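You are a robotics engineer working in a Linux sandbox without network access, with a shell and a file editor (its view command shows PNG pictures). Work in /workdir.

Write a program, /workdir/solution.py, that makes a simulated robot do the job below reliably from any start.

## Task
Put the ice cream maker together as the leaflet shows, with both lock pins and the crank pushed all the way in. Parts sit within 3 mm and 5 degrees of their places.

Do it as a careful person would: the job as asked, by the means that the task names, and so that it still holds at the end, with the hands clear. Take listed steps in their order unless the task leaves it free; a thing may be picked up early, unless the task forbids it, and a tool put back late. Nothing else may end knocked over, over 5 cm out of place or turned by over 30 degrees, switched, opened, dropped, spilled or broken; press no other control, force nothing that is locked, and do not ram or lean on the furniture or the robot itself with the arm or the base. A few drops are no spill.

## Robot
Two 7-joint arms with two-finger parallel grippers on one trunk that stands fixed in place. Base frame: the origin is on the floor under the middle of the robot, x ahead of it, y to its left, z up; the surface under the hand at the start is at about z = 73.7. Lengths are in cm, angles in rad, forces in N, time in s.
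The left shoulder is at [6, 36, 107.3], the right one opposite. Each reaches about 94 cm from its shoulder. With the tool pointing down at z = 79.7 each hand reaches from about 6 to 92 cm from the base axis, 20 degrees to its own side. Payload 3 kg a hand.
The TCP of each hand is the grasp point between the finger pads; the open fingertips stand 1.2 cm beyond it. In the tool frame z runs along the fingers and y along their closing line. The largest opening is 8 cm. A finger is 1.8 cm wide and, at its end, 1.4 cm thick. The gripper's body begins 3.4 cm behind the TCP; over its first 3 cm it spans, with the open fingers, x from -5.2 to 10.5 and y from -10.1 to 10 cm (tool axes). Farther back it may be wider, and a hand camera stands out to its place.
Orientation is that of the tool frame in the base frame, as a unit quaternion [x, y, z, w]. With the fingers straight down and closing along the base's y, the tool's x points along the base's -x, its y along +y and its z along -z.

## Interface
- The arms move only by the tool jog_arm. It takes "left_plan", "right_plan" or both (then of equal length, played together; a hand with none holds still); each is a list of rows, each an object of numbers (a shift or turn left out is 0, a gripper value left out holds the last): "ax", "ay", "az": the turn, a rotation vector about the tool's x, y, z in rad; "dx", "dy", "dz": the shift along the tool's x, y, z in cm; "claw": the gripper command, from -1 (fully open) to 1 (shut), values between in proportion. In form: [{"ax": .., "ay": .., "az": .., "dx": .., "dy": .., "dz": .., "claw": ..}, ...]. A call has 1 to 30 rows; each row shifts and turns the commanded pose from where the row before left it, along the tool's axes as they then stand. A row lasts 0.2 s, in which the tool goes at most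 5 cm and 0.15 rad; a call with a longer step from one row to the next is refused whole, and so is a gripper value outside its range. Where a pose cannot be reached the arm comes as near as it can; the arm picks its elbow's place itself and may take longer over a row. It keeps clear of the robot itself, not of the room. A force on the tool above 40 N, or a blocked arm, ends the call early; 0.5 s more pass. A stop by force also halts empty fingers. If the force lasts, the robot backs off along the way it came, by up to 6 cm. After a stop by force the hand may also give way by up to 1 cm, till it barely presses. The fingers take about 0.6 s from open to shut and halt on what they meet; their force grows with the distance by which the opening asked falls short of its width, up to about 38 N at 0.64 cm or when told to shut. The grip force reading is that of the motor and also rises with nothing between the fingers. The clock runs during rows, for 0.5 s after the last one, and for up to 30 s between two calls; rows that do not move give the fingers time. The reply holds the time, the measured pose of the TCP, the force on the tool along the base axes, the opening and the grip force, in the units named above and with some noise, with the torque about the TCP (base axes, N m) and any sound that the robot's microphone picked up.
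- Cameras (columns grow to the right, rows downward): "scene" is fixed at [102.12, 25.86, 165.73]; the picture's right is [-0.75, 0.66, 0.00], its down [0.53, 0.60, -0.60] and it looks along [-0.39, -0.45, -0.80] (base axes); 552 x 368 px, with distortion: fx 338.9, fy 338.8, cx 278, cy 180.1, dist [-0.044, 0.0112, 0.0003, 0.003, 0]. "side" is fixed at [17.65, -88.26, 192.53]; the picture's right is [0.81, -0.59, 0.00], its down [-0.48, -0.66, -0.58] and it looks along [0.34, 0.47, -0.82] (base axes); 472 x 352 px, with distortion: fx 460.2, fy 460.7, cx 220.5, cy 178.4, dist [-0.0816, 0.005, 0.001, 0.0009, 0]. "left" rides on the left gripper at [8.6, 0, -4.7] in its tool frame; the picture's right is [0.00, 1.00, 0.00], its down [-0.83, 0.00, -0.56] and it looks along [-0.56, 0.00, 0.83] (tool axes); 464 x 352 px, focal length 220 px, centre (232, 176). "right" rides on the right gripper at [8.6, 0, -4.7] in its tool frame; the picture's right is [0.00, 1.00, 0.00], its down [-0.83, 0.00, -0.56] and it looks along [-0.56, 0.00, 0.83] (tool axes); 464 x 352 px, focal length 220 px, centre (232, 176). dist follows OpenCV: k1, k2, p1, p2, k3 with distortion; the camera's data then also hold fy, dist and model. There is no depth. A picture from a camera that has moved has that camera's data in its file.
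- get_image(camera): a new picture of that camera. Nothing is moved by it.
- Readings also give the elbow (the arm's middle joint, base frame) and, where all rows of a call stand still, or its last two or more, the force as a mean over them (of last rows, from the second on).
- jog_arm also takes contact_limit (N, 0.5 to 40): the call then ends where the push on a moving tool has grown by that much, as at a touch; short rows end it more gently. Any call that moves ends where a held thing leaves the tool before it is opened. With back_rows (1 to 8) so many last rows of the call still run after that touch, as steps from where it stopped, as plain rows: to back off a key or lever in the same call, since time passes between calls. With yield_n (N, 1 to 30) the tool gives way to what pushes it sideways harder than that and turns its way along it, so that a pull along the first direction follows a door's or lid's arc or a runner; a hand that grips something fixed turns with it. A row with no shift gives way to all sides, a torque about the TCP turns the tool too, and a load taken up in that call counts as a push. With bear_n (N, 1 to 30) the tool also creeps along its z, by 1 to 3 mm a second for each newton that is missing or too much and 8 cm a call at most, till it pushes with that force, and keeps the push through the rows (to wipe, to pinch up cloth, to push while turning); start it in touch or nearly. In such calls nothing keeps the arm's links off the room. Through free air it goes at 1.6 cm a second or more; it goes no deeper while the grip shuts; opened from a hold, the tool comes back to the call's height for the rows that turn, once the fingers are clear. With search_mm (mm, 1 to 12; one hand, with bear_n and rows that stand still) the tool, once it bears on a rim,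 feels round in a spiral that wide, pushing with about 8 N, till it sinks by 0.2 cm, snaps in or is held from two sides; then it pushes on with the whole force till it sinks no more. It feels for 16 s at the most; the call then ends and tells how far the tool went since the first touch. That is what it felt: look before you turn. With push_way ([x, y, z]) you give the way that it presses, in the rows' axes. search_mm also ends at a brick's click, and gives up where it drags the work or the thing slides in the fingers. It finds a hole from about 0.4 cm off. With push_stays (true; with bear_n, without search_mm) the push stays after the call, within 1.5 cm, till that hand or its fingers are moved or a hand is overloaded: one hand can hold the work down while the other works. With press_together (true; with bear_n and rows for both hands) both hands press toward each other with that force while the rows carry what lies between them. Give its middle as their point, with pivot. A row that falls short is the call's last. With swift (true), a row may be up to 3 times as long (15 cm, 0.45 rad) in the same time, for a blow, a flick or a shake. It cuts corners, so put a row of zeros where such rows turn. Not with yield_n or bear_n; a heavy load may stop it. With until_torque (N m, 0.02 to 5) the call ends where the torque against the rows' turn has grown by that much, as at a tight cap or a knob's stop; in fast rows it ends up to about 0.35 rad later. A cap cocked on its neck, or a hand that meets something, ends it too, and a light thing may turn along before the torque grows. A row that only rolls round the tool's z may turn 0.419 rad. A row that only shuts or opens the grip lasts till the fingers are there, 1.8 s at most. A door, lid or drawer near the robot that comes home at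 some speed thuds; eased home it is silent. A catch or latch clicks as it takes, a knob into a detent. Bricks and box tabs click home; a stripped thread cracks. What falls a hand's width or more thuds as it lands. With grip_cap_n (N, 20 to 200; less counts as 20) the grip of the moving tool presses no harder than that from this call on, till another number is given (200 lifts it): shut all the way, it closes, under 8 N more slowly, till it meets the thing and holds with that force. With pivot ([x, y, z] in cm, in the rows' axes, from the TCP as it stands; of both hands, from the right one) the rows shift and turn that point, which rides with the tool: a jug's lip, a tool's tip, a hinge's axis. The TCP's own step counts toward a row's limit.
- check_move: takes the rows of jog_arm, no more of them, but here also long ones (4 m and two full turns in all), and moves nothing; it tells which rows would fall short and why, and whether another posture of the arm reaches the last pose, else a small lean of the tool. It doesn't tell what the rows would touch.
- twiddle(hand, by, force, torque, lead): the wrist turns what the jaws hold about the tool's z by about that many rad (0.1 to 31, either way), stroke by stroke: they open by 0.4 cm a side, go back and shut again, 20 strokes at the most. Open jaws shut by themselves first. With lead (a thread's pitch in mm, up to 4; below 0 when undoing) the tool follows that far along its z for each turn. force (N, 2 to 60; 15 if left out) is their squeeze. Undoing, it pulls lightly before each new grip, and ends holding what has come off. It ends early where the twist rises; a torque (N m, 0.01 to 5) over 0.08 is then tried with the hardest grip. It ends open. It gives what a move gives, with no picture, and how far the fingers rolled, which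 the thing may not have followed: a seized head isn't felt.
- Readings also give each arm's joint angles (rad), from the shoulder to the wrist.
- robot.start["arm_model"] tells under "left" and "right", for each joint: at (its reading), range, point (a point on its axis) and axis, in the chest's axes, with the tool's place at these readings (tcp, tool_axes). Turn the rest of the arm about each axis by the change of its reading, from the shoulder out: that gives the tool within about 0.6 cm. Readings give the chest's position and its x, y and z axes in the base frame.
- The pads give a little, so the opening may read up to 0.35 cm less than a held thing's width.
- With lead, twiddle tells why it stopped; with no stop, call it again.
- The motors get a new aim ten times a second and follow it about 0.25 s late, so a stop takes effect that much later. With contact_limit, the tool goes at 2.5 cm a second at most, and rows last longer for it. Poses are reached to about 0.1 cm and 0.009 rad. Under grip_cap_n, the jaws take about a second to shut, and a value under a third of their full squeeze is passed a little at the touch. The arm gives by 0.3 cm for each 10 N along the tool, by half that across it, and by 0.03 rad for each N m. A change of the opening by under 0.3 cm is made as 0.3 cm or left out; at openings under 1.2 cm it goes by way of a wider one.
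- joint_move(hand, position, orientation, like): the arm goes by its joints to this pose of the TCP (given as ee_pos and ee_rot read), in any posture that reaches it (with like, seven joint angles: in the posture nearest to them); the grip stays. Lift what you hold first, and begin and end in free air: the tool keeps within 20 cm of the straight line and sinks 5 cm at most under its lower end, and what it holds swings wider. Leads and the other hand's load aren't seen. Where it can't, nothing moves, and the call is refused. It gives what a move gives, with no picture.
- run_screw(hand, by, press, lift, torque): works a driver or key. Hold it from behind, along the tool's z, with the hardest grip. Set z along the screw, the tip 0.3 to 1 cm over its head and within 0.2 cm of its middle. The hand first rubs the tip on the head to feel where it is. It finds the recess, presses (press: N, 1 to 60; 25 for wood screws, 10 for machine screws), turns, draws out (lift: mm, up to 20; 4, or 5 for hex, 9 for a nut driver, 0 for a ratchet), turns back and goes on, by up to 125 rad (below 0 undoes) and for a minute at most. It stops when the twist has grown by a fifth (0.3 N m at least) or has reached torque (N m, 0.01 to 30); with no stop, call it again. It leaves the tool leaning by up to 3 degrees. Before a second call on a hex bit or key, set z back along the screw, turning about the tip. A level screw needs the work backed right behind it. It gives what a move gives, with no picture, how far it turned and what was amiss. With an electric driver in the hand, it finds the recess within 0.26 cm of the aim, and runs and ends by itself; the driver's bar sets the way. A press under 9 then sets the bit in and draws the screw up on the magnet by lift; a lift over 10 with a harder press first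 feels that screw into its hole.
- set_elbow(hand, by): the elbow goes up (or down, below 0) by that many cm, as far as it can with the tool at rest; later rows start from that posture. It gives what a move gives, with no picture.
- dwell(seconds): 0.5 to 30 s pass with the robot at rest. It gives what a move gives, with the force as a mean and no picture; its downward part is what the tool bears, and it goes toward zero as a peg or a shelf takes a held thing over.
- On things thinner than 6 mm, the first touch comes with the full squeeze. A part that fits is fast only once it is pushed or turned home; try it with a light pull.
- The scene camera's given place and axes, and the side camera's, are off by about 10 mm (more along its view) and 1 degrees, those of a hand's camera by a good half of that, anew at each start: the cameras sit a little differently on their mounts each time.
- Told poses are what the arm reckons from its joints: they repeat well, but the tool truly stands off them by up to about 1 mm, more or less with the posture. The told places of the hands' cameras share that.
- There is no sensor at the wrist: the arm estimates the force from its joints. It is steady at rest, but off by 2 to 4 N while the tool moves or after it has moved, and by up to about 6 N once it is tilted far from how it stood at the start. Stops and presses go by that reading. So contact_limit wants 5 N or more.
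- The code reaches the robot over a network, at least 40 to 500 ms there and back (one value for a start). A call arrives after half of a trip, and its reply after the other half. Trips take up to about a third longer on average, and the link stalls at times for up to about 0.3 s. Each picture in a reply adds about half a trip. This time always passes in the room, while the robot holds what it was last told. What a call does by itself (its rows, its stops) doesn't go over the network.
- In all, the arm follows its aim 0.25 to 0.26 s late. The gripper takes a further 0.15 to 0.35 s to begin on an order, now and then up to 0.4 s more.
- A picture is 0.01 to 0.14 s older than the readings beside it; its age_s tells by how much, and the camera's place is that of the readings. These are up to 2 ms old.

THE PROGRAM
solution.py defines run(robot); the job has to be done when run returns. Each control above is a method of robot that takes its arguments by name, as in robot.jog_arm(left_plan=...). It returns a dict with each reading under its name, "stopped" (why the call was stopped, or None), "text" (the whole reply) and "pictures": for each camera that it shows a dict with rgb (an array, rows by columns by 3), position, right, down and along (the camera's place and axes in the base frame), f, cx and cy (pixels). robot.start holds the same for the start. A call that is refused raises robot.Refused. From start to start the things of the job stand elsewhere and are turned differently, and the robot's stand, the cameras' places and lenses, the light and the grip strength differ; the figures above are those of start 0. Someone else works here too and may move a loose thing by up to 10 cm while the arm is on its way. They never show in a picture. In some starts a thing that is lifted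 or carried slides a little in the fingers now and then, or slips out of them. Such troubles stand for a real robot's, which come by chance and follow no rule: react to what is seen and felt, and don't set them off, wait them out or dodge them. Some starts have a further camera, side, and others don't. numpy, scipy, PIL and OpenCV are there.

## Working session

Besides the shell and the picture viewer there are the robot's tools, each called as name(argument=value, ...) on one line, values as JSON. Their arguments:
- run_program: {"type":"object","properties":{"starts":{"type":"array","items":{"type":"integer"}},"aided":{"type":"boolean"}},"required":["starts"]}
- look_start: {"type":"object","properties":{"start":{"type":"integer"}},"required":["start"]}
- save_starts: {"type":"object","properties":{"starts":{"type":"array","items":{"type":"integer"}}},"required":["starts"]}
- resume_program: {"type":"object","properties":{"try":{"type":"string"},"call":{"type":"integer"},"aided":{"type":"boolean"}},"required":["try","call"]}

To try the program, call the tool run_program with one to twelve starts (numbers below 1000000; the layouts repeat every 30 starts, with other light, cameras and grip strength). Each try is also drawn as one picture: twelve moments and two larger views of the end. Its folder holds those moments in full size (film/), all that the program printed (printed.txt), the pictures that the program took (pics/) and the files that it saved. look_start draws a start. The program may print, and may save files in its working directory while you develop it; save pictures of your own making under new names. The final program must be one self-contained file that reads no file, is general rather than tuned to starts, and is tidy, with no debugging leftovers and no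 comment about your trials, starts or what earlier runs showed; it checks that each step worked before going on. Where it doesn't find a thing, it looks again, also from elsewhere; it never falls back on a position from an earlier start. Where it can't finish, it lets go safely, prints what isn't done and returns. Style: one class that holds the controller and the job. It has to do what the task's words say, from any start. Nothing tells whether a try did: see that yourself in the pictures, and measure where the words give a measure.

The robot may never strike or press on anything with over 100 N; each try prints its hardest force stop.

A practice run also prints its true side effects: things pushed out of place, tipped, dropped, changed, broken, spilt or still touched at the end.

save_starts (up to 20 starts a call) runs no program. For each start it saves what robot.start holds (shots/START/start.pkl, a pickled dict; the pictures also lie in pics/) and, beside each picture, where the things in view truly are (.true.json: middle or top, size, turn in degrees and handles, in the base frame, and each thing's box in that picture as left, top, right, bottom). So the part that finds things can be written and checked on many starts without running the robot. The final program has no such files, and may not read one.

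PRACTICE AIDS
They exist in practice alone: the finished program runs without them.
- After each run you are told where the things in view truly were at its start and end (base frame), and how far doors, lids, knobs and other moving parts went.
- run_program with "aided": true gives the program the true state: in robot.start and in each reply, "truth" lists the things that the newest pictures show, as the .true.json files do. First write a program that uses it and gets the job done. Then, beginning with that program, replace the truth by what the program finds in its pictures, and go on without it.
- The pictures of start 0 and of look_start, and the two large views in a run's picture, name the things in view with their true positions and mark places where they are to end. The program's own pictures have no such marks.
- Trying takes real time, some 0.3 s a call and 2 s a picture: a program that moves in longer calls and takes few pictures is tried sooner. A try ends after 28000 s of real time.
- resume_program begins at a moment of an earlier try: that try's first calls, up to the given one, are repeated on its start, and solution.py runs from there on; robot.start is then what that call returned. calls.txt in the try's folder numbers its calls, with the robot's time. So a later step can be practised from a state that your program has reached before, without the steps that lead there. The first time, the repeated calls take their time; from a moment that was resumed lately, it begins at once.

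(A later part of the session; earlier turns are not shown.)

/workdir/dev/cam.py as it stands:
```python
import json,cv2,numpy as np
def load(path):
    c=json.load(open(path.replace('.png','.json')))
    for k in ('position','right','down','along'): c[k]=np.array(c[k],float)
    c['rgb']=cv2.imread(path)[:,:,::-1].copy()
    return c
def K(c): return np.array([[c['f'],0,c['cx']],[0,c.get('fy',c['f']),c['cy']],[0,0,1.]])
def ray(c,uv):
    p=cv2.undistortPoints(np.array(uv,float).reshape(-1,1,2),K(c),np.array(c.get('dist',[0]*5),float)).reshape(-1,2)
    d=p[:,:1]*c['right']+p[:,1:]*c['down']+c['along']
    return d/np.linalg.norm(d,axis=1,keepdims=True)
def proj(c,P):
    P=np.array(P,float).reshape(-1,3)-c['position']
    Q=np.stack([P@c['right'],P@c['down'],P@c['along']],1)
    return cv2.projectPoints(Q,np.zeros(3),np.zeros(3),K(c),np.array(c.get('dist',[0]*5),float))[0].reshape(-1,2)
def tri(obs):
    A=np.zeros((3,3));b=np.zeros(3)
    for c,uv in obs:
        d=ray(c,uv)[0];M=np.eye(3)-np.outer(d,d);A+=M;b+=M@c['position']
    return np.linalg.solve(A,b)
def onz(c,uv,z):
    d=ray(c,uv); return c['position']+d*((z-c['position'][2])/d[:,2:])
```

View /workdir/tmp/a.png

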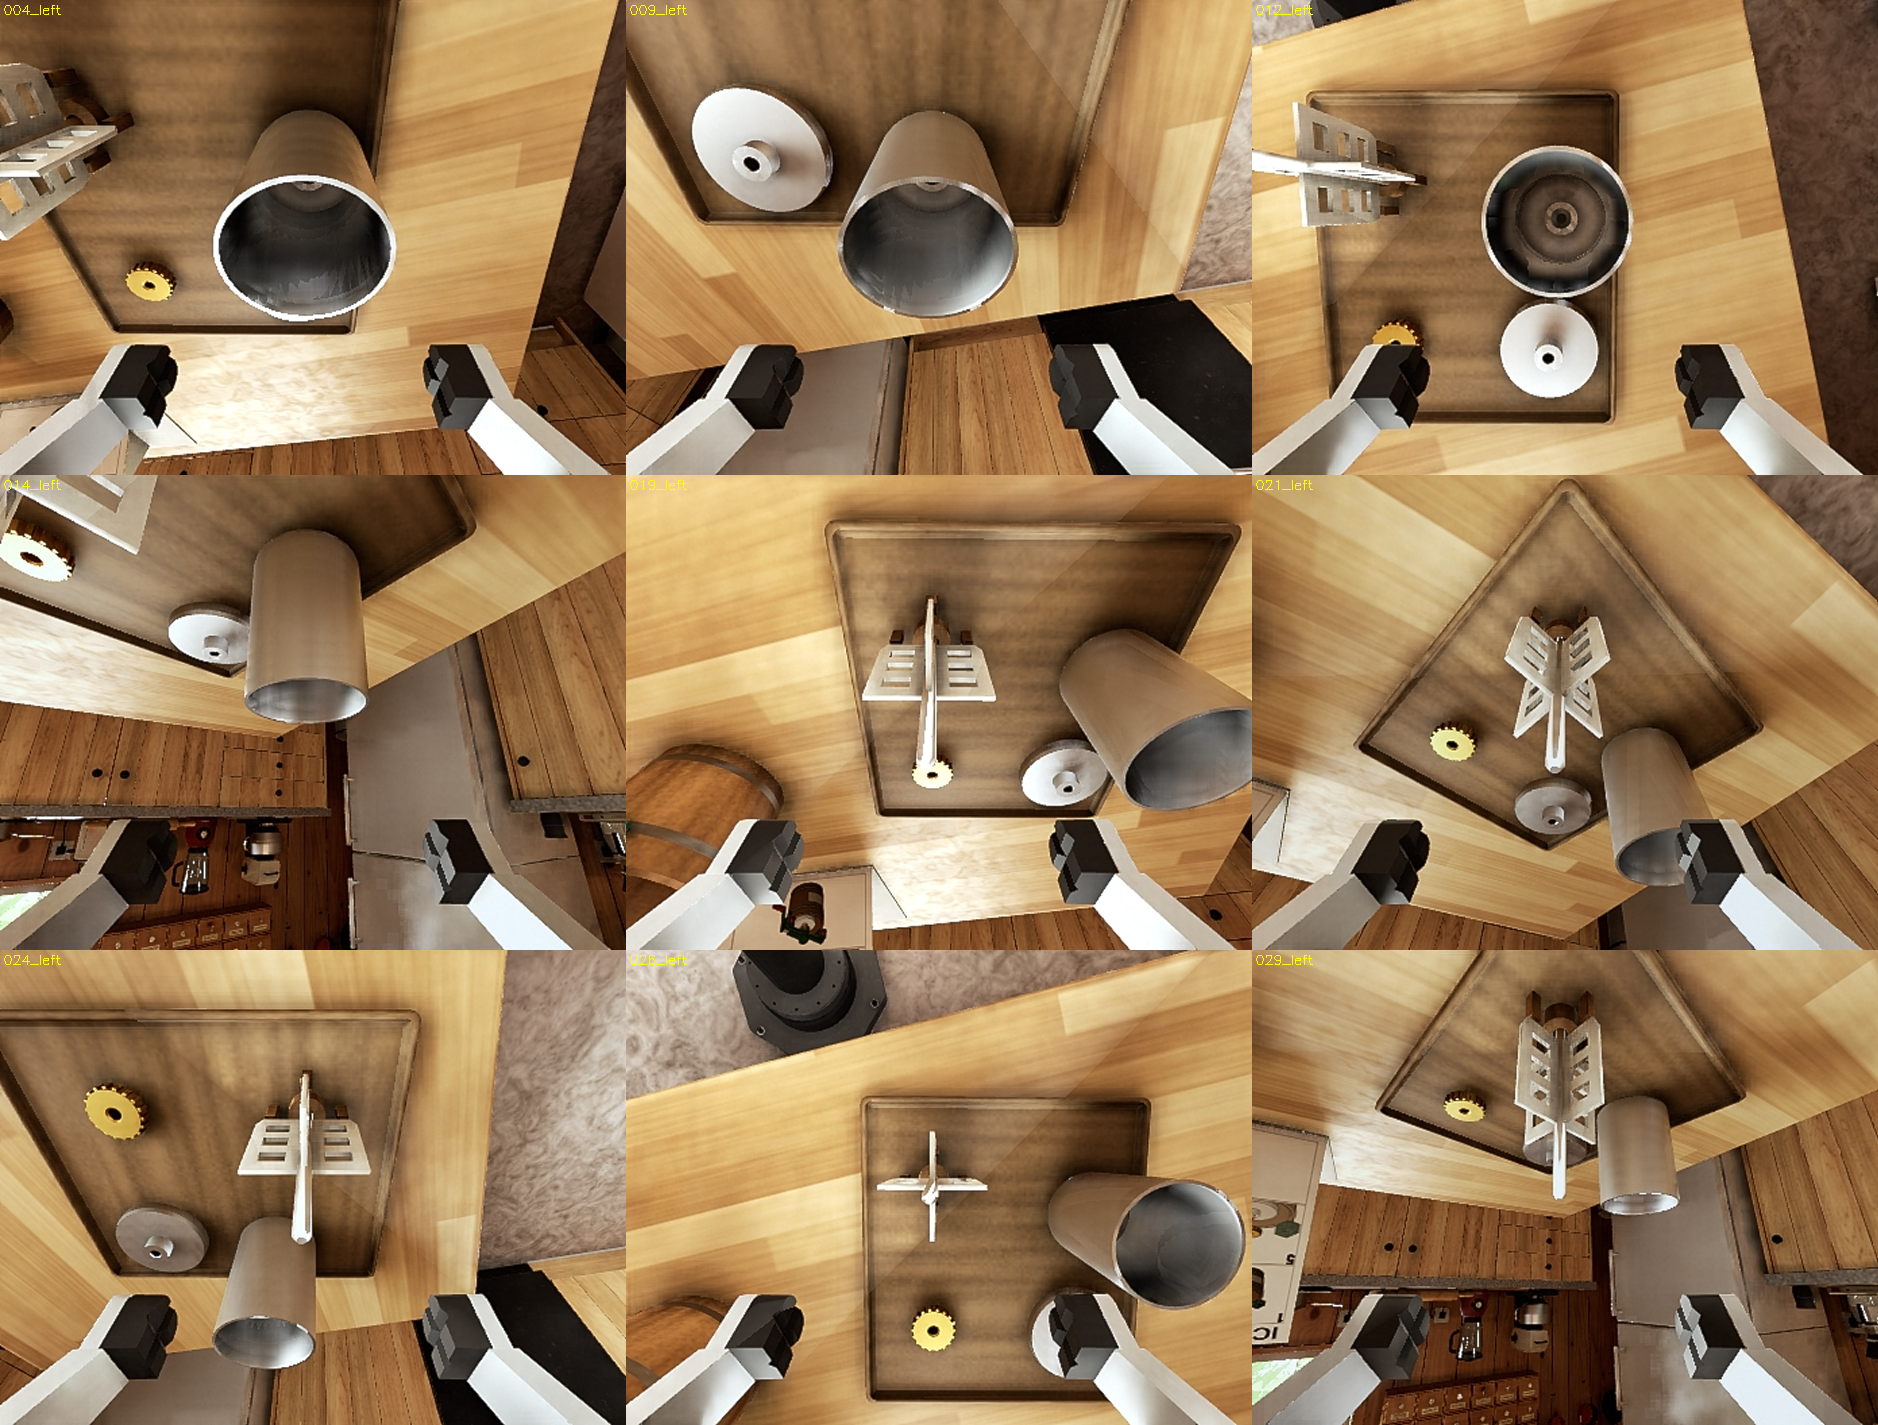

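```bash
cd /workdir; cat > dev/ba.py <<'E'
import sys,glob,pickle; sys.path.insert(0,'/workdir/dev')
from cam import *
from scipy.optimize import least_squares
from scipy.spatial.transform import Rotation as Rot
def Rof(c): return Rot.from_matrix(np.stack([c['right'],c['down'],c['along']],1)).as_matrix()
def matches(cs):
    sift=cv2.SIFT_create(contrastThreshold=0.01,enable_precise_upscale=True)
    F=[]
    for c in cs:
        g=cv2.cvtColor(c['rgb'],cv2.COLOR_RGB2GRAY); m=np.full(g.shape,255,np.uint8); m[245:,:175]=0;m[245:,295:]=0
        k,d=sift.detectAndCompute(g,m); F.append((np.array([p.pt for p in k]),np.sqrt(d/d.sum(1,keepdims=True)),np.array([p.size for p in k])))
    M=[];bf=cv2.BFMatcher()
    for i in range(len(cs)):
        for j in range(i):
            if np.linalg.norm(cs[i]['position']-cs[j]['position'])<2: continue
            for a,b in bf.knnMatch(F[i][1],F[j][1],k=2):
                if a.distance<0.7*b.distance and F[i][2][a.queryIdx]<8: M.append([i,j,*F[i][0][a.queryIdx],*F[j][0][a.trainIdx]])
    return np.array(M)
def solve(cs,M,intr=False):
    R=np.array([Rof(c) for c in cs]);P=np.array([c['position'] for c in cs])
    def res(x,M):
        Rc=R@Rot.from_rotvec(x[:3]).as_matrix();Pc=P+R@x[3:6]
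        f,cx,cy,k=(x[6:10] if intr else np.zeros(4))+[220.4,231.5,175.5,0]
        i,j=M[:,0].astype(int),M[:,1].astype(int)
        def ry(i,uv):
            n=(uv-[cx,cy])/f; n=n*(1+k*(n**2).sum(1,keepdims=True))
            return np.einsum('nij,nj->ni',Rc[i],np.c_[n,np.ones(len(n))])
        a,b=ry(i,M[:,2:4]),ry(j,M[:,4:6]);t=Pc[j]-Pc[i]
        la=np.einsum('nji,nj->ni',Rc[i],np.cross(t,b));lb=np.einsum('nji,nj->ni',Rc[j],np.cross(t,a))
        return f*(a*np.cross(t,b)).sum(1)/np.sqrt((la[:,:2]**2).sum(1)+(lb[:,:2]**2).sum(1))
    x=np.zeros(10 if intr else 6)
    for th,sc in((20,3),(5,1),(2,0.4)):
        m=M[np.abs(res(x,M))<th]; r=least_squares(res,x,args=(m,),loss='cauchy',f_scale=sc,x_scale='jac');x=r.x
    e=res(x,m); sd=np.sqrt(np.diag(np.linalg.inv(r.jac.T@r.jac)))*np.median(np.abs(e))*1.5
    print(len(M),len(m),'med',np.median(np.abs(e)).round(3),'rot deg',np.degrees(x[:3]).round(3),'t',x[3:].round(3),'sd',np.degrees(sd[:3]).round(3),sd[3:].round(3))
    return x
def apply(c,x):
    R=Rof(c); c=dict(c); c['position']=c['position']+R@x[3:6]; R=R@Rot.from_rotvec(x[:3]).as_matrix()
    c['right'],c['down'],c['along']=R.T; c['cx']-=0.5; c['cy']-=0.5
    return c
if __name__=='__main__':
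    run,h=sys.argv[1:3]
    cs=[load(f) for f in sorted(glob.glob(f'runs/{run}/pics/*{h}.png'))]
    M=matches(cs); solve(cs,M,True); x=solve(cs,M); np.save(f'tmp/cal_{run}_{h}.npy',x)
E
python3 dev/ba.py 006_start0 right; python3 dev/ba.py 006_start23 left
```

```text
2503 919 med 0.33 rot deg [ 0.156 -0.042  0.612] t [-0.327 -0.645  0.095  0.571  0.319  0.494 -0.   ] sd [0.115 0.053 0.027] [0.013 0.031 0.047 0.428 0.28  0.477 0.002]
2503 913 med 0.335 rot deg [ 0.287 -0.086  0.614] t [-0.334 -0.637  0.136] sd [0.044 0.034 0.028] [0.013 0.033 0.038]
1856 1439 med 0.223 rot deg [-1.052 -0.346  0.271] t [ 0.512 -0.122  0.52  -0.674  0.078 -0.277 -0.   ] sd [0.057 0.029 0.016] [0.014 0.021 0.04  0.321 0.175 0.268 0.001]
1856 1440 med 0.226 rot deg [-1.101 -0.338  0.276] t [ 0.5   -0.113  0.441] sd [0.032 0.019 0.016] [0.011 0.018 0.014]
```

```bash
cd /workdir; cat > dev/geo.py <<'E'
import sys,glob; sys.path.insert(0,'/workdir/dev')
import numpy as np,cv2,json
from scipy.spatial import ConvexHull
from scipy.spatial.transform import Rotation as Rot
from scipy.optimize import least_squares
from cam import load,proj,tri,onz,ray
from ba import apply
def getpics(run,h):
    x=np.load(f'/workdir/tmp/cal_{run}_{h}.npy')
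    return {int(f.split('/')[-1].split('_')[0]):apply(load(f),x) for f in sorted(glob.glob(f'/workdir/runs/{run}/pics/*{h}.png'))}
def T(x,y,z,yaw,rx=0):
    M=np.eye(4);M[:3,:3]=Rot.from_euler('xz',[rx,yaw],degrees=True).as_matrix();M[:3,3]=x,y,z;return M
def ap(M,P): return np.array(P)@M[:3,:3].T+M[:3,3]
def ortho(c,M,o,u,v,ur,vr,s=60,gain=1.0):
    """resample on plane through o spanned by u,v (part frame), grid lines each cm"""
    U,V=np.meshgrid(np.arange(ur[0],ur[1],1/s),np.arange(vr[1],vr[0],-1/s))
    P=ap(M,np.array(o)+U[...,None]*np.array(u)+V[...,None]*np.array(v))-c['position']
    z=P@c['along'];x=P@c['right']/z*c['f']+c['cx'];y=P@c['down']/z*c['f']+c['cy']
    im=cv2.remap(np.ascontiguousarray(c['rgb'][:,:,::-1]),x.astype('f4'),y.astype('f4'),cv2.INTER_CUBIC)
    im=(255*(im/255)**(1/gain)).astype('u1')
    ov=im.copy()
    for k in range(int(np.ceil(ur[0])),int(np.floor(ur[1]))+1):
        X=int(round((k-ur[0])*s));cv2.line(ov,(X,0),(X,9999),(255,255,0),1)
    for k in range(int(np.ceil(vr[0])),int(np.floor(vr[1]))+1):
        Y=int(round((vr[1]-k)*s));cv2.line(ov,(0,Y),(9999,Y),(255,255,0),1)
    im=cv2.addWeighted(im,0.7,ov,0.3,0)
    for k in range(int(np.ceil(ur[0])),int(np.floor(ur[1]))+1): cv2.putText(im,str(k),(int((k-ur[0])*s)+2,12),0,0.4,(255,255,255),1)
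    for k in range(int(np.ceil(vr[0])),int(np.floor(vr[1]))+1): cv2.putText(im,str(k),(2,int((vr[1]-k)*s)-2),0,0.4,(255,255,255),1)
    return im
def sheet(rows,out):
    R=[]
    for r in rows:
        H=max(i.shape[0] for i in r);R.append(np.hstack([cv2.copyMakeBorder(i,0,H-i.shape[0]+3,0,3,0) for i in r]))
    W=max(i.shape[1] for i in R);cv2.imwrite(out,np.vstack([cv2.copyMakeBorder(i,0,0,0,W-i.shape[1],0) for i in R]))
X,Y,Z=np.eye(3)
E
cat > tmp/g.py <<'E'
import sys; sys.path.insert(0,'/workdir/dev')
from geo import *
p=getpics('006_start0','right');print(list(p))
tub=T(75.4,-29.1,73.7,-2);fr=T(70.5,-55.3,74.3,-88);pin=T(53.1,-47.4,75.1,-88);cr=T(58.3,-58,75.3,-88)
sheet([[ortho(p[79],tub,[0,-1.7,0],X,Z,(-11,-6),(9.5,16),60,1.5),ortho(p[76],tub,[0,0,15.2],X,Y,(-11,-6),(-3,3),60,1.5),ortho(p[74],tub,[0,0,15.2],X,Y,(6,11),(-3,3),60,1.5),ortho(p[81],tub,[-9.8,0,0],Y,Z,(-2.5,2.5),(9.5,16),60,1.5),ortho(p[60],fr,[8.3,0,0],Y,Z,(-2,2),(-.5,6),60,1.5)],
[ortho(p[51],fr,[0,-0.7,0],X,Z,(-10,10),(-.5,6.5),50,1.5),ortho(p[6],pin,[0,0,0],Y,X,(-3,3),(-2,2),80)],
[ortho(p[20],cr,[0,0,0],X,Y,(-8,8),(-5.2,5.2),45),ortho(p[74],tub,[0,0,2],X,Y,(-7,7),(-7,7),34,2.5)]],'tmp/a.png')
E
python3 tmp/g.py
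```

```text
[0, 3, 6, 8, 11, 13, 16, 20, 22, 25, 27, 30, 32, 36, 39, 41, 44, 46, 49, 51, 54, 58, 60, 64, 67, 69, 72, 74, 76, 79, 81, 84]
```

View /workdir/tmp/a.png

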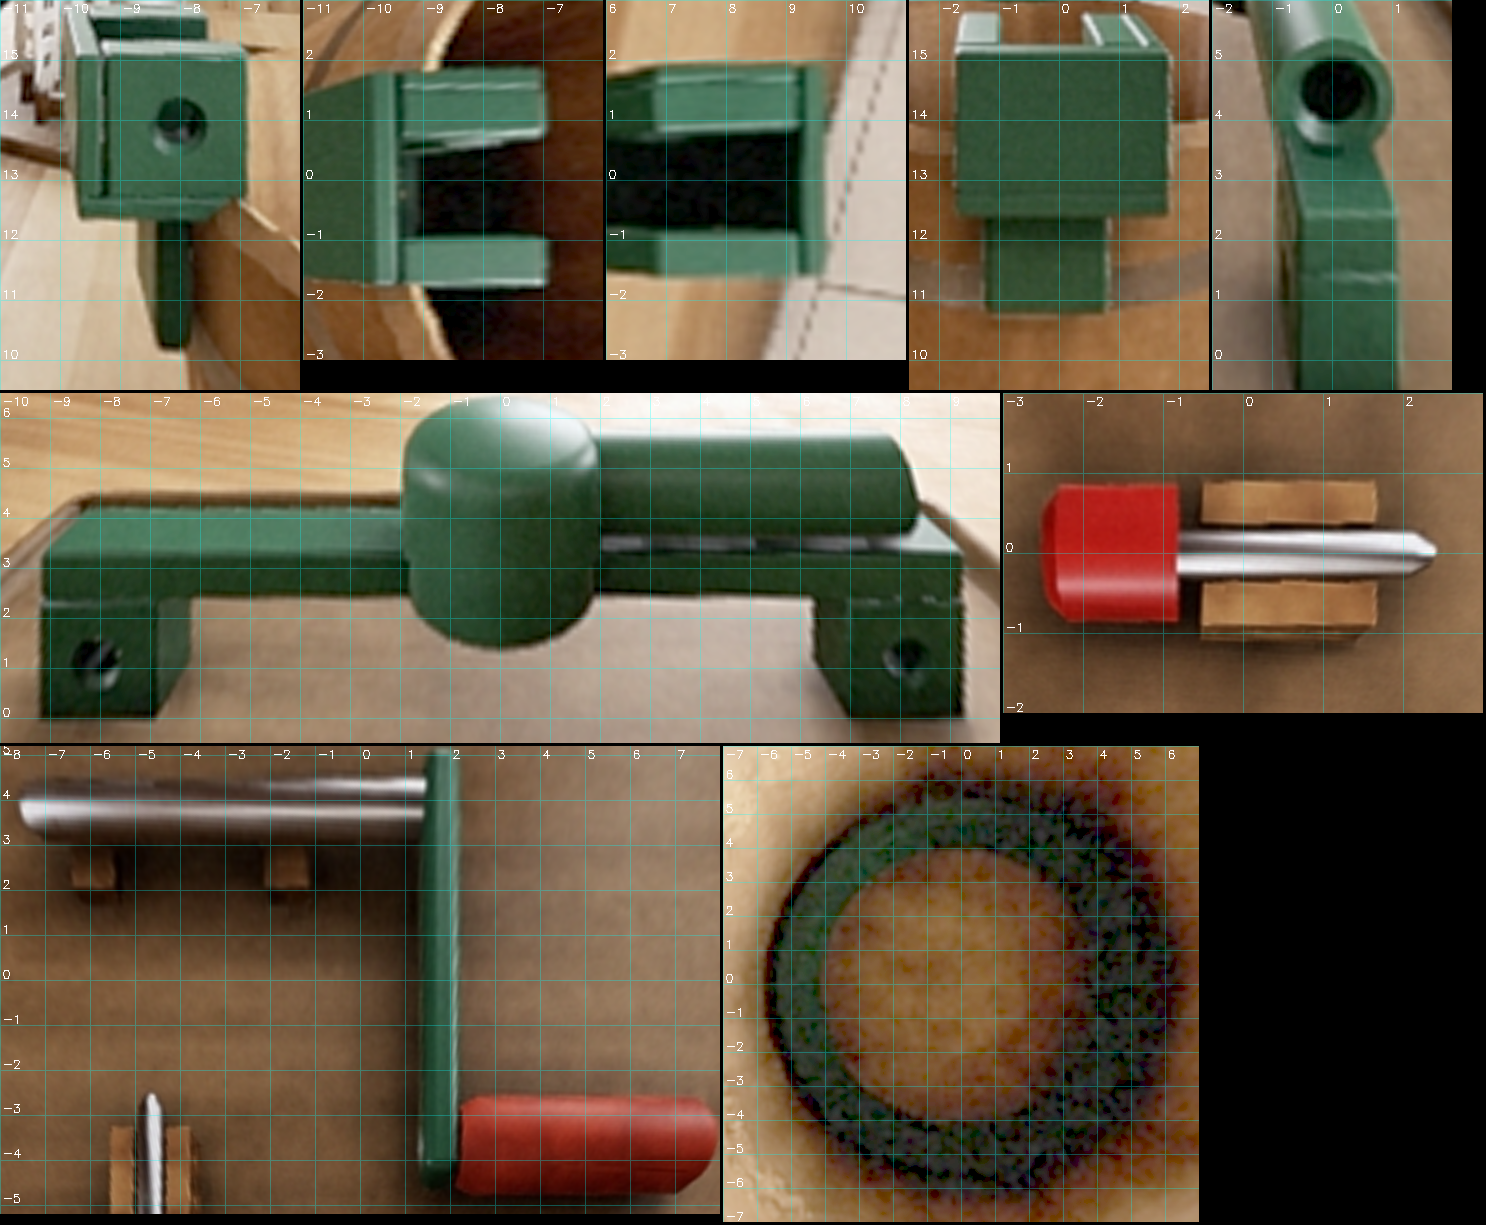

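```bash
cd /workdir; cat > tmp/g.py <<'E'
import sys; sys.path.insert(0,'/workdir/dev')
from geo import *
p=getpics('006_start23','left');print(list(p))
can=T(60.8,54.7,75.3,0);da=T(57.3,39.9,75.3,-91);co=T(72.5,53.5,75.3,0);ge=T(71.8,39.8,75.3,0)
def side(c,M):
    d=np.linalg.inv(M)[:3,:3]@(M[:3,3]-c['position']);d[2]=0;d/=np.linalg.norm(d);return np.cross(d,Z)
lf=cv2.resize(cv2.imread('runs/005_start0/pics/019_right.png')[150:300,60:464],None,fx=3,fy=3,interpolation=cv2.INTER_CUBIC)
sheet([[ortho(p[29],da,[0,0,0],X,Z,(-4.5,4.5),(-1,15),35,1),ortho(p[19],da,[0,0,0],X,Z,(-4.5,4.5),(-1,15),35,1),ortho(p[12],can,[0,0,10.8],X,Y,(-4.5,4.5),(-4.5,4.5),50,1.3),ortho(p[12],can,[0,0,1],X,Y,(-4.5,4.5),(-4.5,4.5),40,1.5)],
[ortho(p[9],co,[0,0,2.5],X,Y,(-2,2),(-2,2),70),ortho(p[14],co,[0,0,0],side(p[14],co),Z,(-5,3),(-2,4),55),ortho(p[14],ge,[0,0,1.2],X,Y,(-2.5,2.5),(-2.5,2.5),65),ortho(p[24],ge,[0,0,1.2],X,Y,(-2.5,2.5),(-2.5,2.5),65)],
[lf]],'tmp/a.png')
E
python3 tmp/g.py
```

```text
[0, 4, 7, 9, 12, 14, 19, 21, 24, 26, 29, 36, 39, 49, 51]
```

View /workdir/tmp/a.png

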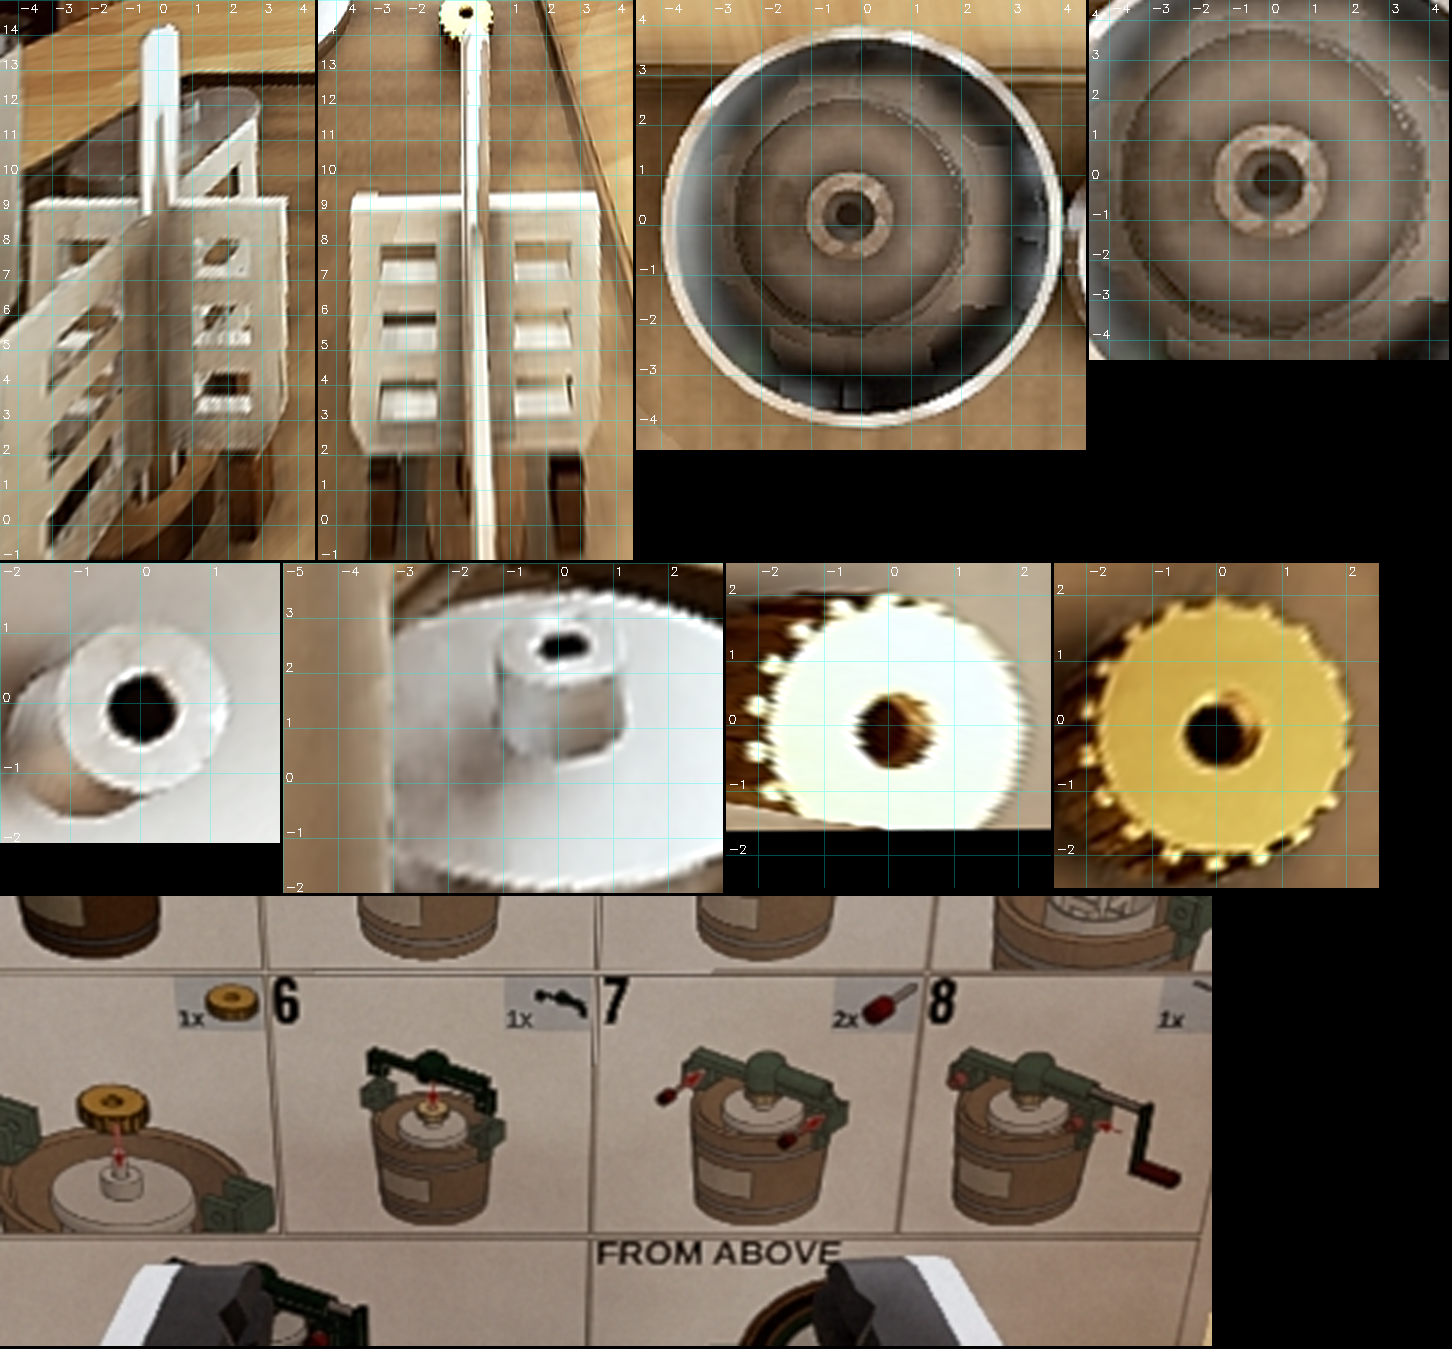

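```bash
cd /workdir; cat > dev/base1.py <<'E'
import numpy as np
from scipy.spatial.transform import Rotation as Rot
np.set_printoptions(suppress=True,precision=3,linewidth=200)
CAMP=np.array([8.6,0,-4.7])
CAMR=Rot.from_matrix(np.array([[0,1,0],[-0.827,0,-0.562],[-0.562,0,0.827]]).T).as_matrix()
def unit(v):
    v=np.array(v,float); return v/np.linalg.norm(v)
def TR(x=0,y=0,z=0):
    M=np.eye(4);M[:3,3]=x,y,z;return M
def RV(v):
    M=np.eye(4);M[:3,:3]=Rot.from_rotvec(v).as_matrix();return M
RX=lambda a:RV([np.radians(a),0,0]);RY=lambda a:RV([0,np.radians(a),0]);RZ=lambda a:RV([0,0,np.radians(a)])
DOWN=RY(180);inv=np.linalg.inv
def rv(M): return Rot.from_matrix(M[:3,:3]).as_rotvec()
def claw(w): return float(np.clip(1-w/4,-1,1))
class C:
    def __init__(s,robot):
        s.r=robot; s.o=robot.start; s.cmd={h:s.pose(h) for h in('left','right')}; s.tr=robot.start.get('truth')
    def pose(s,h):
        M=TR(*s.o[h+'_ee_pos']);M[:3,:3]=Rot.from_quat(s.o[h+'_ee_rot']).as_matrix();return M
    def rows(s,h,path,step,astep=0.13):
        rows=[];A=s.cmd[h]
        for B in path:
            v=rv(inv(A)@B);d=B[:3,3]-A[:3,3]
            n=int(max(1,np.ceil(np.linalg.norm(d)/step),np.ceil(np.linalg.norm(v)/astep)))
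            for i in range(n):
                e=(A@RV(v*i/n))[:3,:3].T@d/n
                rows.append(dict(zip(('dx','dy','dz','ax','ay','az'),map(float,[*e,*(v/n)]))))
            A=B
        return rows
    def rep(s,h,tag):
        M=s.pose(h);T=s.cmd[h]; s.tr=s.o.get('truth',s.tr)
        extra=[l for l in s.o['text'].split('\n') if not l.startswith(('left_','right_','clock','chest','left joints allow','right joints allow'))]
        print(tag,h[0],'t',s.o['clock'],M[:3,3].round(2),'err',(M[:3,3]-T[:3,3]).round(2),rv(inv(T)@M).round(3),'F',s.o[h+'_wrist_force'],'w',s.o[h+'_grip_width'],s.o[h+'_grip_force'],extra or '')
    def move(s,h,*path,w=None,step=4.0,astep=0.13,still=0,tag='move',**kw):
        rows=s.rows(h,path,step,astep)+[{'dx':0.0} for _ in range(still)]
        if w is not None: rows[0]['claw']=claw(w)
        s.cmd[h]=path[-1]
        for i in range(0,len(rows),30):
            s.o=s.r.jog_arm(**{h+'_plan':rows[i:i+30]},**kw)
            if s.o['stopped']: break
        s.rep(h,tag)
        if s.o['stopped'] or 'out of reach' in s.o['text'] or 'bear_n' in kw or 'yield_n' in kw: s.cmd[h]=s.pose(h)
    def rel(s,h,x=0,y=0,z=0,**kw): s.move(h,TR(x,y,z)@s.cmd[h],**kw)
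    def grip(s,h,w,**kw):
        s.o=s.r.jog_arm(**{h+'_plan':[{'claw':claw(w)}]},**kw); s.rep(h,'grip')
    def dwell(s,h,t=0.5):
        s.o=s.r.dwell(seconds=t); s.rep(h,'dwell')
    def pic(s,*cams):
        for c in cams:
            o=s.r.get_image(camera=c); s.tr=o.get('truth')
    def show(s,*names):
        for t in s.tr:
            if any(n in t['name'] for n in names): print('   TRUE',t['name'],t['centre'],t['yaw'],t['tilt'],t['foot_top_z'])
    def T(s,n,k=0):
        t=[t for t in s.tr if t['name']==n][k]
        return TR(*t['centre'][:2],t['foot_top_z'][0])@RZ(t['yaw'])
def at(M): return TR(*M[:3,3])
E
cat dev/base1.py > solution.py; cat >> solution.py <<'E'
def run(robot):
    c=C(robot);L='left'
    tub=c.T('ice cream tub'); can=at(c.T('cream can')); da=c.T('dasher'); co=at(c.T('can cover')); ge=at(c.T('drive gear'))
    yaw=np.degrees(np.arctan2(tub[1,0],tub[0,0])); turn=(-90-yaw+180)%360-180
    a=150-turn/2
    G=RZ(a)@TR(7.25,0,11.6)@RZ(-90)@DOWN
    c.move(L,TR(z=12)@at(tub)@G,w=4)
    for i in range(4): c.dwell(L)
    c.move(L,at(tub)@G,step=2); c.grip(L,0); c.show('tub')
    c.rel(L,z=1.0,step=0.5,still=3); c.show('tub'); c.pic('scene'); c.rel(L,z=-1.0,step=0.5,still=3); c.show('tub')
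    c.move(L,*[TR(-10*k,0,0)@at(tub)@RZ(turn*k)@G for k in np.linspace(0,1,20)],step=1); c.show('tub')
    c.grip(L,4); c.rel(L,z=14); c.show('tub'); tub=at(c.T('ice cream tub'))
    G=TR(0,3.85,9.8)@DOWN
    c.move(L,TR(z=15)@can@G); c.move(L,can@G,step=2); c.grip(L,0); c.show('cream can'); c.rel(L,z=17,still=3); c.pic(L); c.show('cream can')
    c.move(L,TR(z=17)@tub@G); c.pic(L);c.show('cream'); c.move(L,TR(z=5)@tub@G,step=2); c.move(L,TR(z=0)@tub@G,step=0.3,contact_limit=8); c.pic(L);c.show('cream')
    c.grip(L,2); c.rel(L,z=15); c.pic(L); c.show('cream')
    G=TR(0,0,13.0)@DOWN
    c.move(L,TR(z=12)@at(da)@G,w=4); c.move(L,at(da)@G,step=2); c.grip(L,0); c.show('dasher'); c.rel(L,z=17,still=3); c.pic(L); c.show('dasher')
    c.move(L,TR(z=17)@tub@G); c.pic(L);c.show('dasher'); c.move(L,TR(z=11)@tub@G,step=2); c.move(L,TR(z=0)@tub@G,step=0.4,contact_limit=8); c.pic(L);c.show('cream','dasher')
    c.grip(L,3); c.rel(L,z=12); c.pic(L); c.show('cream','dasher')
    G=TR(0,0,2.3)@DOWN
    c.move(L,TR(z=22)@co@G,w=5); c.move(L,co@G,step=2); c.grip(L,0); c.show('cover'); c.rel(L,z=20,still=3); c.pic(L); c.show('cover')
    c.move(L,TR(z=20)@tub@G); c.pic(L);c.show('cover'); c.move(L,TR(z=16.5)@tub@G,step=2); c.move(L,TR(z=9)@tub@G,step=0.3,contact_limit=8); c.pic(L);c.show('cream','dasher','cover')
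    c.grip(L,4); c.rel(L,z=12); c.pic(L); c.show('cream','dasher','cover')
    G=TR(0,0,1.35)@DOWN
    c.move(L,TR(z=24)@ge@G,w=7); c.move(L,TR(z=24)@ge@RZ(60)@G); c.move(L,ge@RZ(60)@G,step=2); c.grip(L,0); c.show('drive'); c.rel(L,z=20,still=3); c.pic(L); c.show('drive')
    c.move(L,TR(z=20)@tub@G); c.pic(L);c.show('drive'); c.move(L,TR(z=16.5)@tub@G,step=2); c.move(L,TR(z=12)@tub@G,step=0.3,contact_limit=8); c.pic(L);c.show('cream','dasher','cover','drive')
    c.grip(L,6); c.rel(L,z=12); c.pic(L); c.show('cream','dasher','cover','drive')
    c.move(L,TR(55,35,105)@DOWN); c.pic('scene','side')
E
cp solution.py dev/exp1.py
```

```text
(no output)
```

run_program(starts=[29], aided=true)

```text
start 29: the program ran to its end; ended at 116 s after 70 calls; force stops 0; side effects: none; picture: runs/007_start29/film.png
truly, at the start (base frame, cm): ice cream tub middle [76.3, 3.5, 82.4], turned 154.0 degrees; cream can middle [61.3, 41.1, 80.8], turned 108.0 degrees; dasher middle [64.0, 27.2, 82.5], turned -87.0 degrees; can cover middle [78.5, 37.0, 76.6], turned -11.0 degrees; drive gear middle [78.5, 28.1, 76.0], turned -87.0 degrees; gear frame middle [78.4, -35.3, 78.0], turned -95.0 degrees; lock pin middle [62.7, -20.6, 76.2], turned -88.0 degrees; lock pin middle [62.9, -26.5, 76.2], turned -88.0 degrees; hand crank middle [67.9, -31.2, 76.4], turned -88.0 degrees; can tray middle [71.2, 34.2, 76.2], turned -87.0 degrees; gear tray middle [71.7, -28.7, 75.5], turned -88.0 degrees
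truly, at the end (base frame, cm): ice cream tub middle [65.9, 3.7, 82.4], turned -89.0 degrees; cream can middle [66.0, 3.5, 81.4], turned 110.0 degrees; dasher middle [66.0, 3.5, 83.5], turned -86.0 degrees; can cover middle [66.0, 3.5, 87.2], turned -10.0 degrees; drive gear middle [81.6, 33.4, 76.0], turned -85.0 degrees; gear frame middle [78.4, -35.3, 78.0], turned -95.0 degrees; lock pin middle [62.7, -20.6, 76.2], turned -88.0 degrees; lock pin middle [62.9, -26.5, 76.2], turned -88.0 degrees; hand crank middle [67.9, -31.2, 76.4], turned -88.0 degrees; can tray middle [71.2, 34.1, 76.2], turned -87.0 degrees; gear tray middle [71.7, -28.7, 75.5], turned -88.0 degrees
  TRUE dasher [66.0, 3.5, 83.5] -86.0 0 [76.4, 90.6]
   TRUE can cover [65.9, 3.5, 87.2] -10.0 0 [86.0, 88.5]
   TRUE ice cream maker leaflet [103.7, 1.4, 88.1] -79.0 0 [74.8, 101.3]
move l t 93.2 [ 78.5   28.01 100.67] err [ 0.   -0.09 -0.08] [ 0.002  0.    -0.   ] F [-0.3, -0.7, 1.7] w 7.02 0.0 
move l t 95.7 [ 78.57  28.08 100.71] err [ 0.07 -0.02 -0.04] [ 0.    -0.004 -0.004] F [-0.9, -0.9, -0.3] w 7.02 0.0 
move l t 98.9 [78.6  28.01 76.71] err [ 0.1  -0.09 -0.04] [ 0.001 -0.002 -0.   ] F [-2.4, 0.5, 1.2] w 7.02 0.1 
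grip l t 100.4 [78.59 27.96 76.71] err [ 0.09 -0.14 -0.04] [ 0.001 -0.002 -0.   ] F [-2.1, 0.4, 0.9] w 0.0 26.3 
   TRUE drive gear [81.6, 33.4, 76.0] -85.0 0 [75.4, 76.6]
move l t 102.7 [78.53 28.06 96.73] err [ 0.03 -0.04 -0.02] [ 0.001 -0.002 -0.   ] F [-0.5, -0.7, -0.3] w 0.0 25.6 
   TRUE drive gear [81.6, 33.4, 76.0] -85.0 0 [75.4, 76.6]
move l t 105.6 [65.98  3.44 96.16] err [-0.02 -0.06  0.01] [ 0.002 -0.004  0.006] F [-0.2, 0.3, -0.6] w 0.0 25.9 
   TRUE drive gear [81.6, 33.4, 76.0] -85.0 0 [75.4, 76.6]
move l t 107.0 [66.02  3.49 92.58] err [ 0.02 -0.01 -0.07] [ 0.006 -0.004  0.004] F [0.0, 0.8, 1.7] w 0.0 26.1 
move l t 109.0 [66.08  3.46 91.78] err [ 0.08 -0.04  3.63] [ 0.008 -0.008  0.004] F [-0.8, 1.7, 0.9] w 0.0 25.6 ["stopped in row 6 (left hand): the force on the tool changed by as much as was asked; the commanded pose now lies on the row's line, as far along as the tool got"]
   TRUE ice cream tub [65.9, 3.7, 82.4] -89.0 0 [74.8, 90.0]
   TRUE cream can [66.0, 3.5, 81.4] 110.0 0 [76.0, 86.8]
   TRUE dasher [65.9, 3.5, 83.5] -86.0 0 [76.4, 90.6]
   TRUE can cover [66.0, 3.5, 87.2] -10.0 0 [86.0, 88.5]
   TRUE drive gear [81.6, 33.4, 76.0] -85.0 0 [75.4, 76.6]
   TRUE ice cream maker leaflet [103.7, 1.4, 88.1] -79.0 0 [74.8, 101.3]
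grip l t 111.0 [65.99  3.52 91.78] err [-0.09  0.06  0.  ] [-0.008  0.004  0.   ] F [-1.5, 0.6, -0.5] w 6.0 0.1 
move l t 112.5 [ 66.     3.42 103.79] err [-0.08 -0.04  0.01] [-0.008  0.004  0.   ] F [-1.5, -1.0, -1.1] w 6.0 0.1 
   TRUE ice cream tub [65.9, 3.7, 82.4] -89.0 0 [74.8, 90.0]
   TRUE cream can [66.0, 3.5, 81.4] 110.0 0 [76.0, 86.8]
   TRUE dasher [66.0, 3.5, 83.5] -86.0 0 [76.4, 90.6]
   TRUE can cover [66.0, 3.5, 87.2] -10.0 0 [86.0, 88.5]
   TRUE drive gear [81.6, 33.4, 76.0] -85.0 0 [75.4, 76.6]
   TRUE ice cream maker leaflet [103.7, 1.4, 88.1] -79.0 0 [74.8, 101.3]
move l t 115.3 [ 54.89  34.91 105.18] err [-0.11 -0.09  0.18] [0.    0.002 0.   ] F [-1.7, 0.3, 1.6] w 6.0 0.0
```

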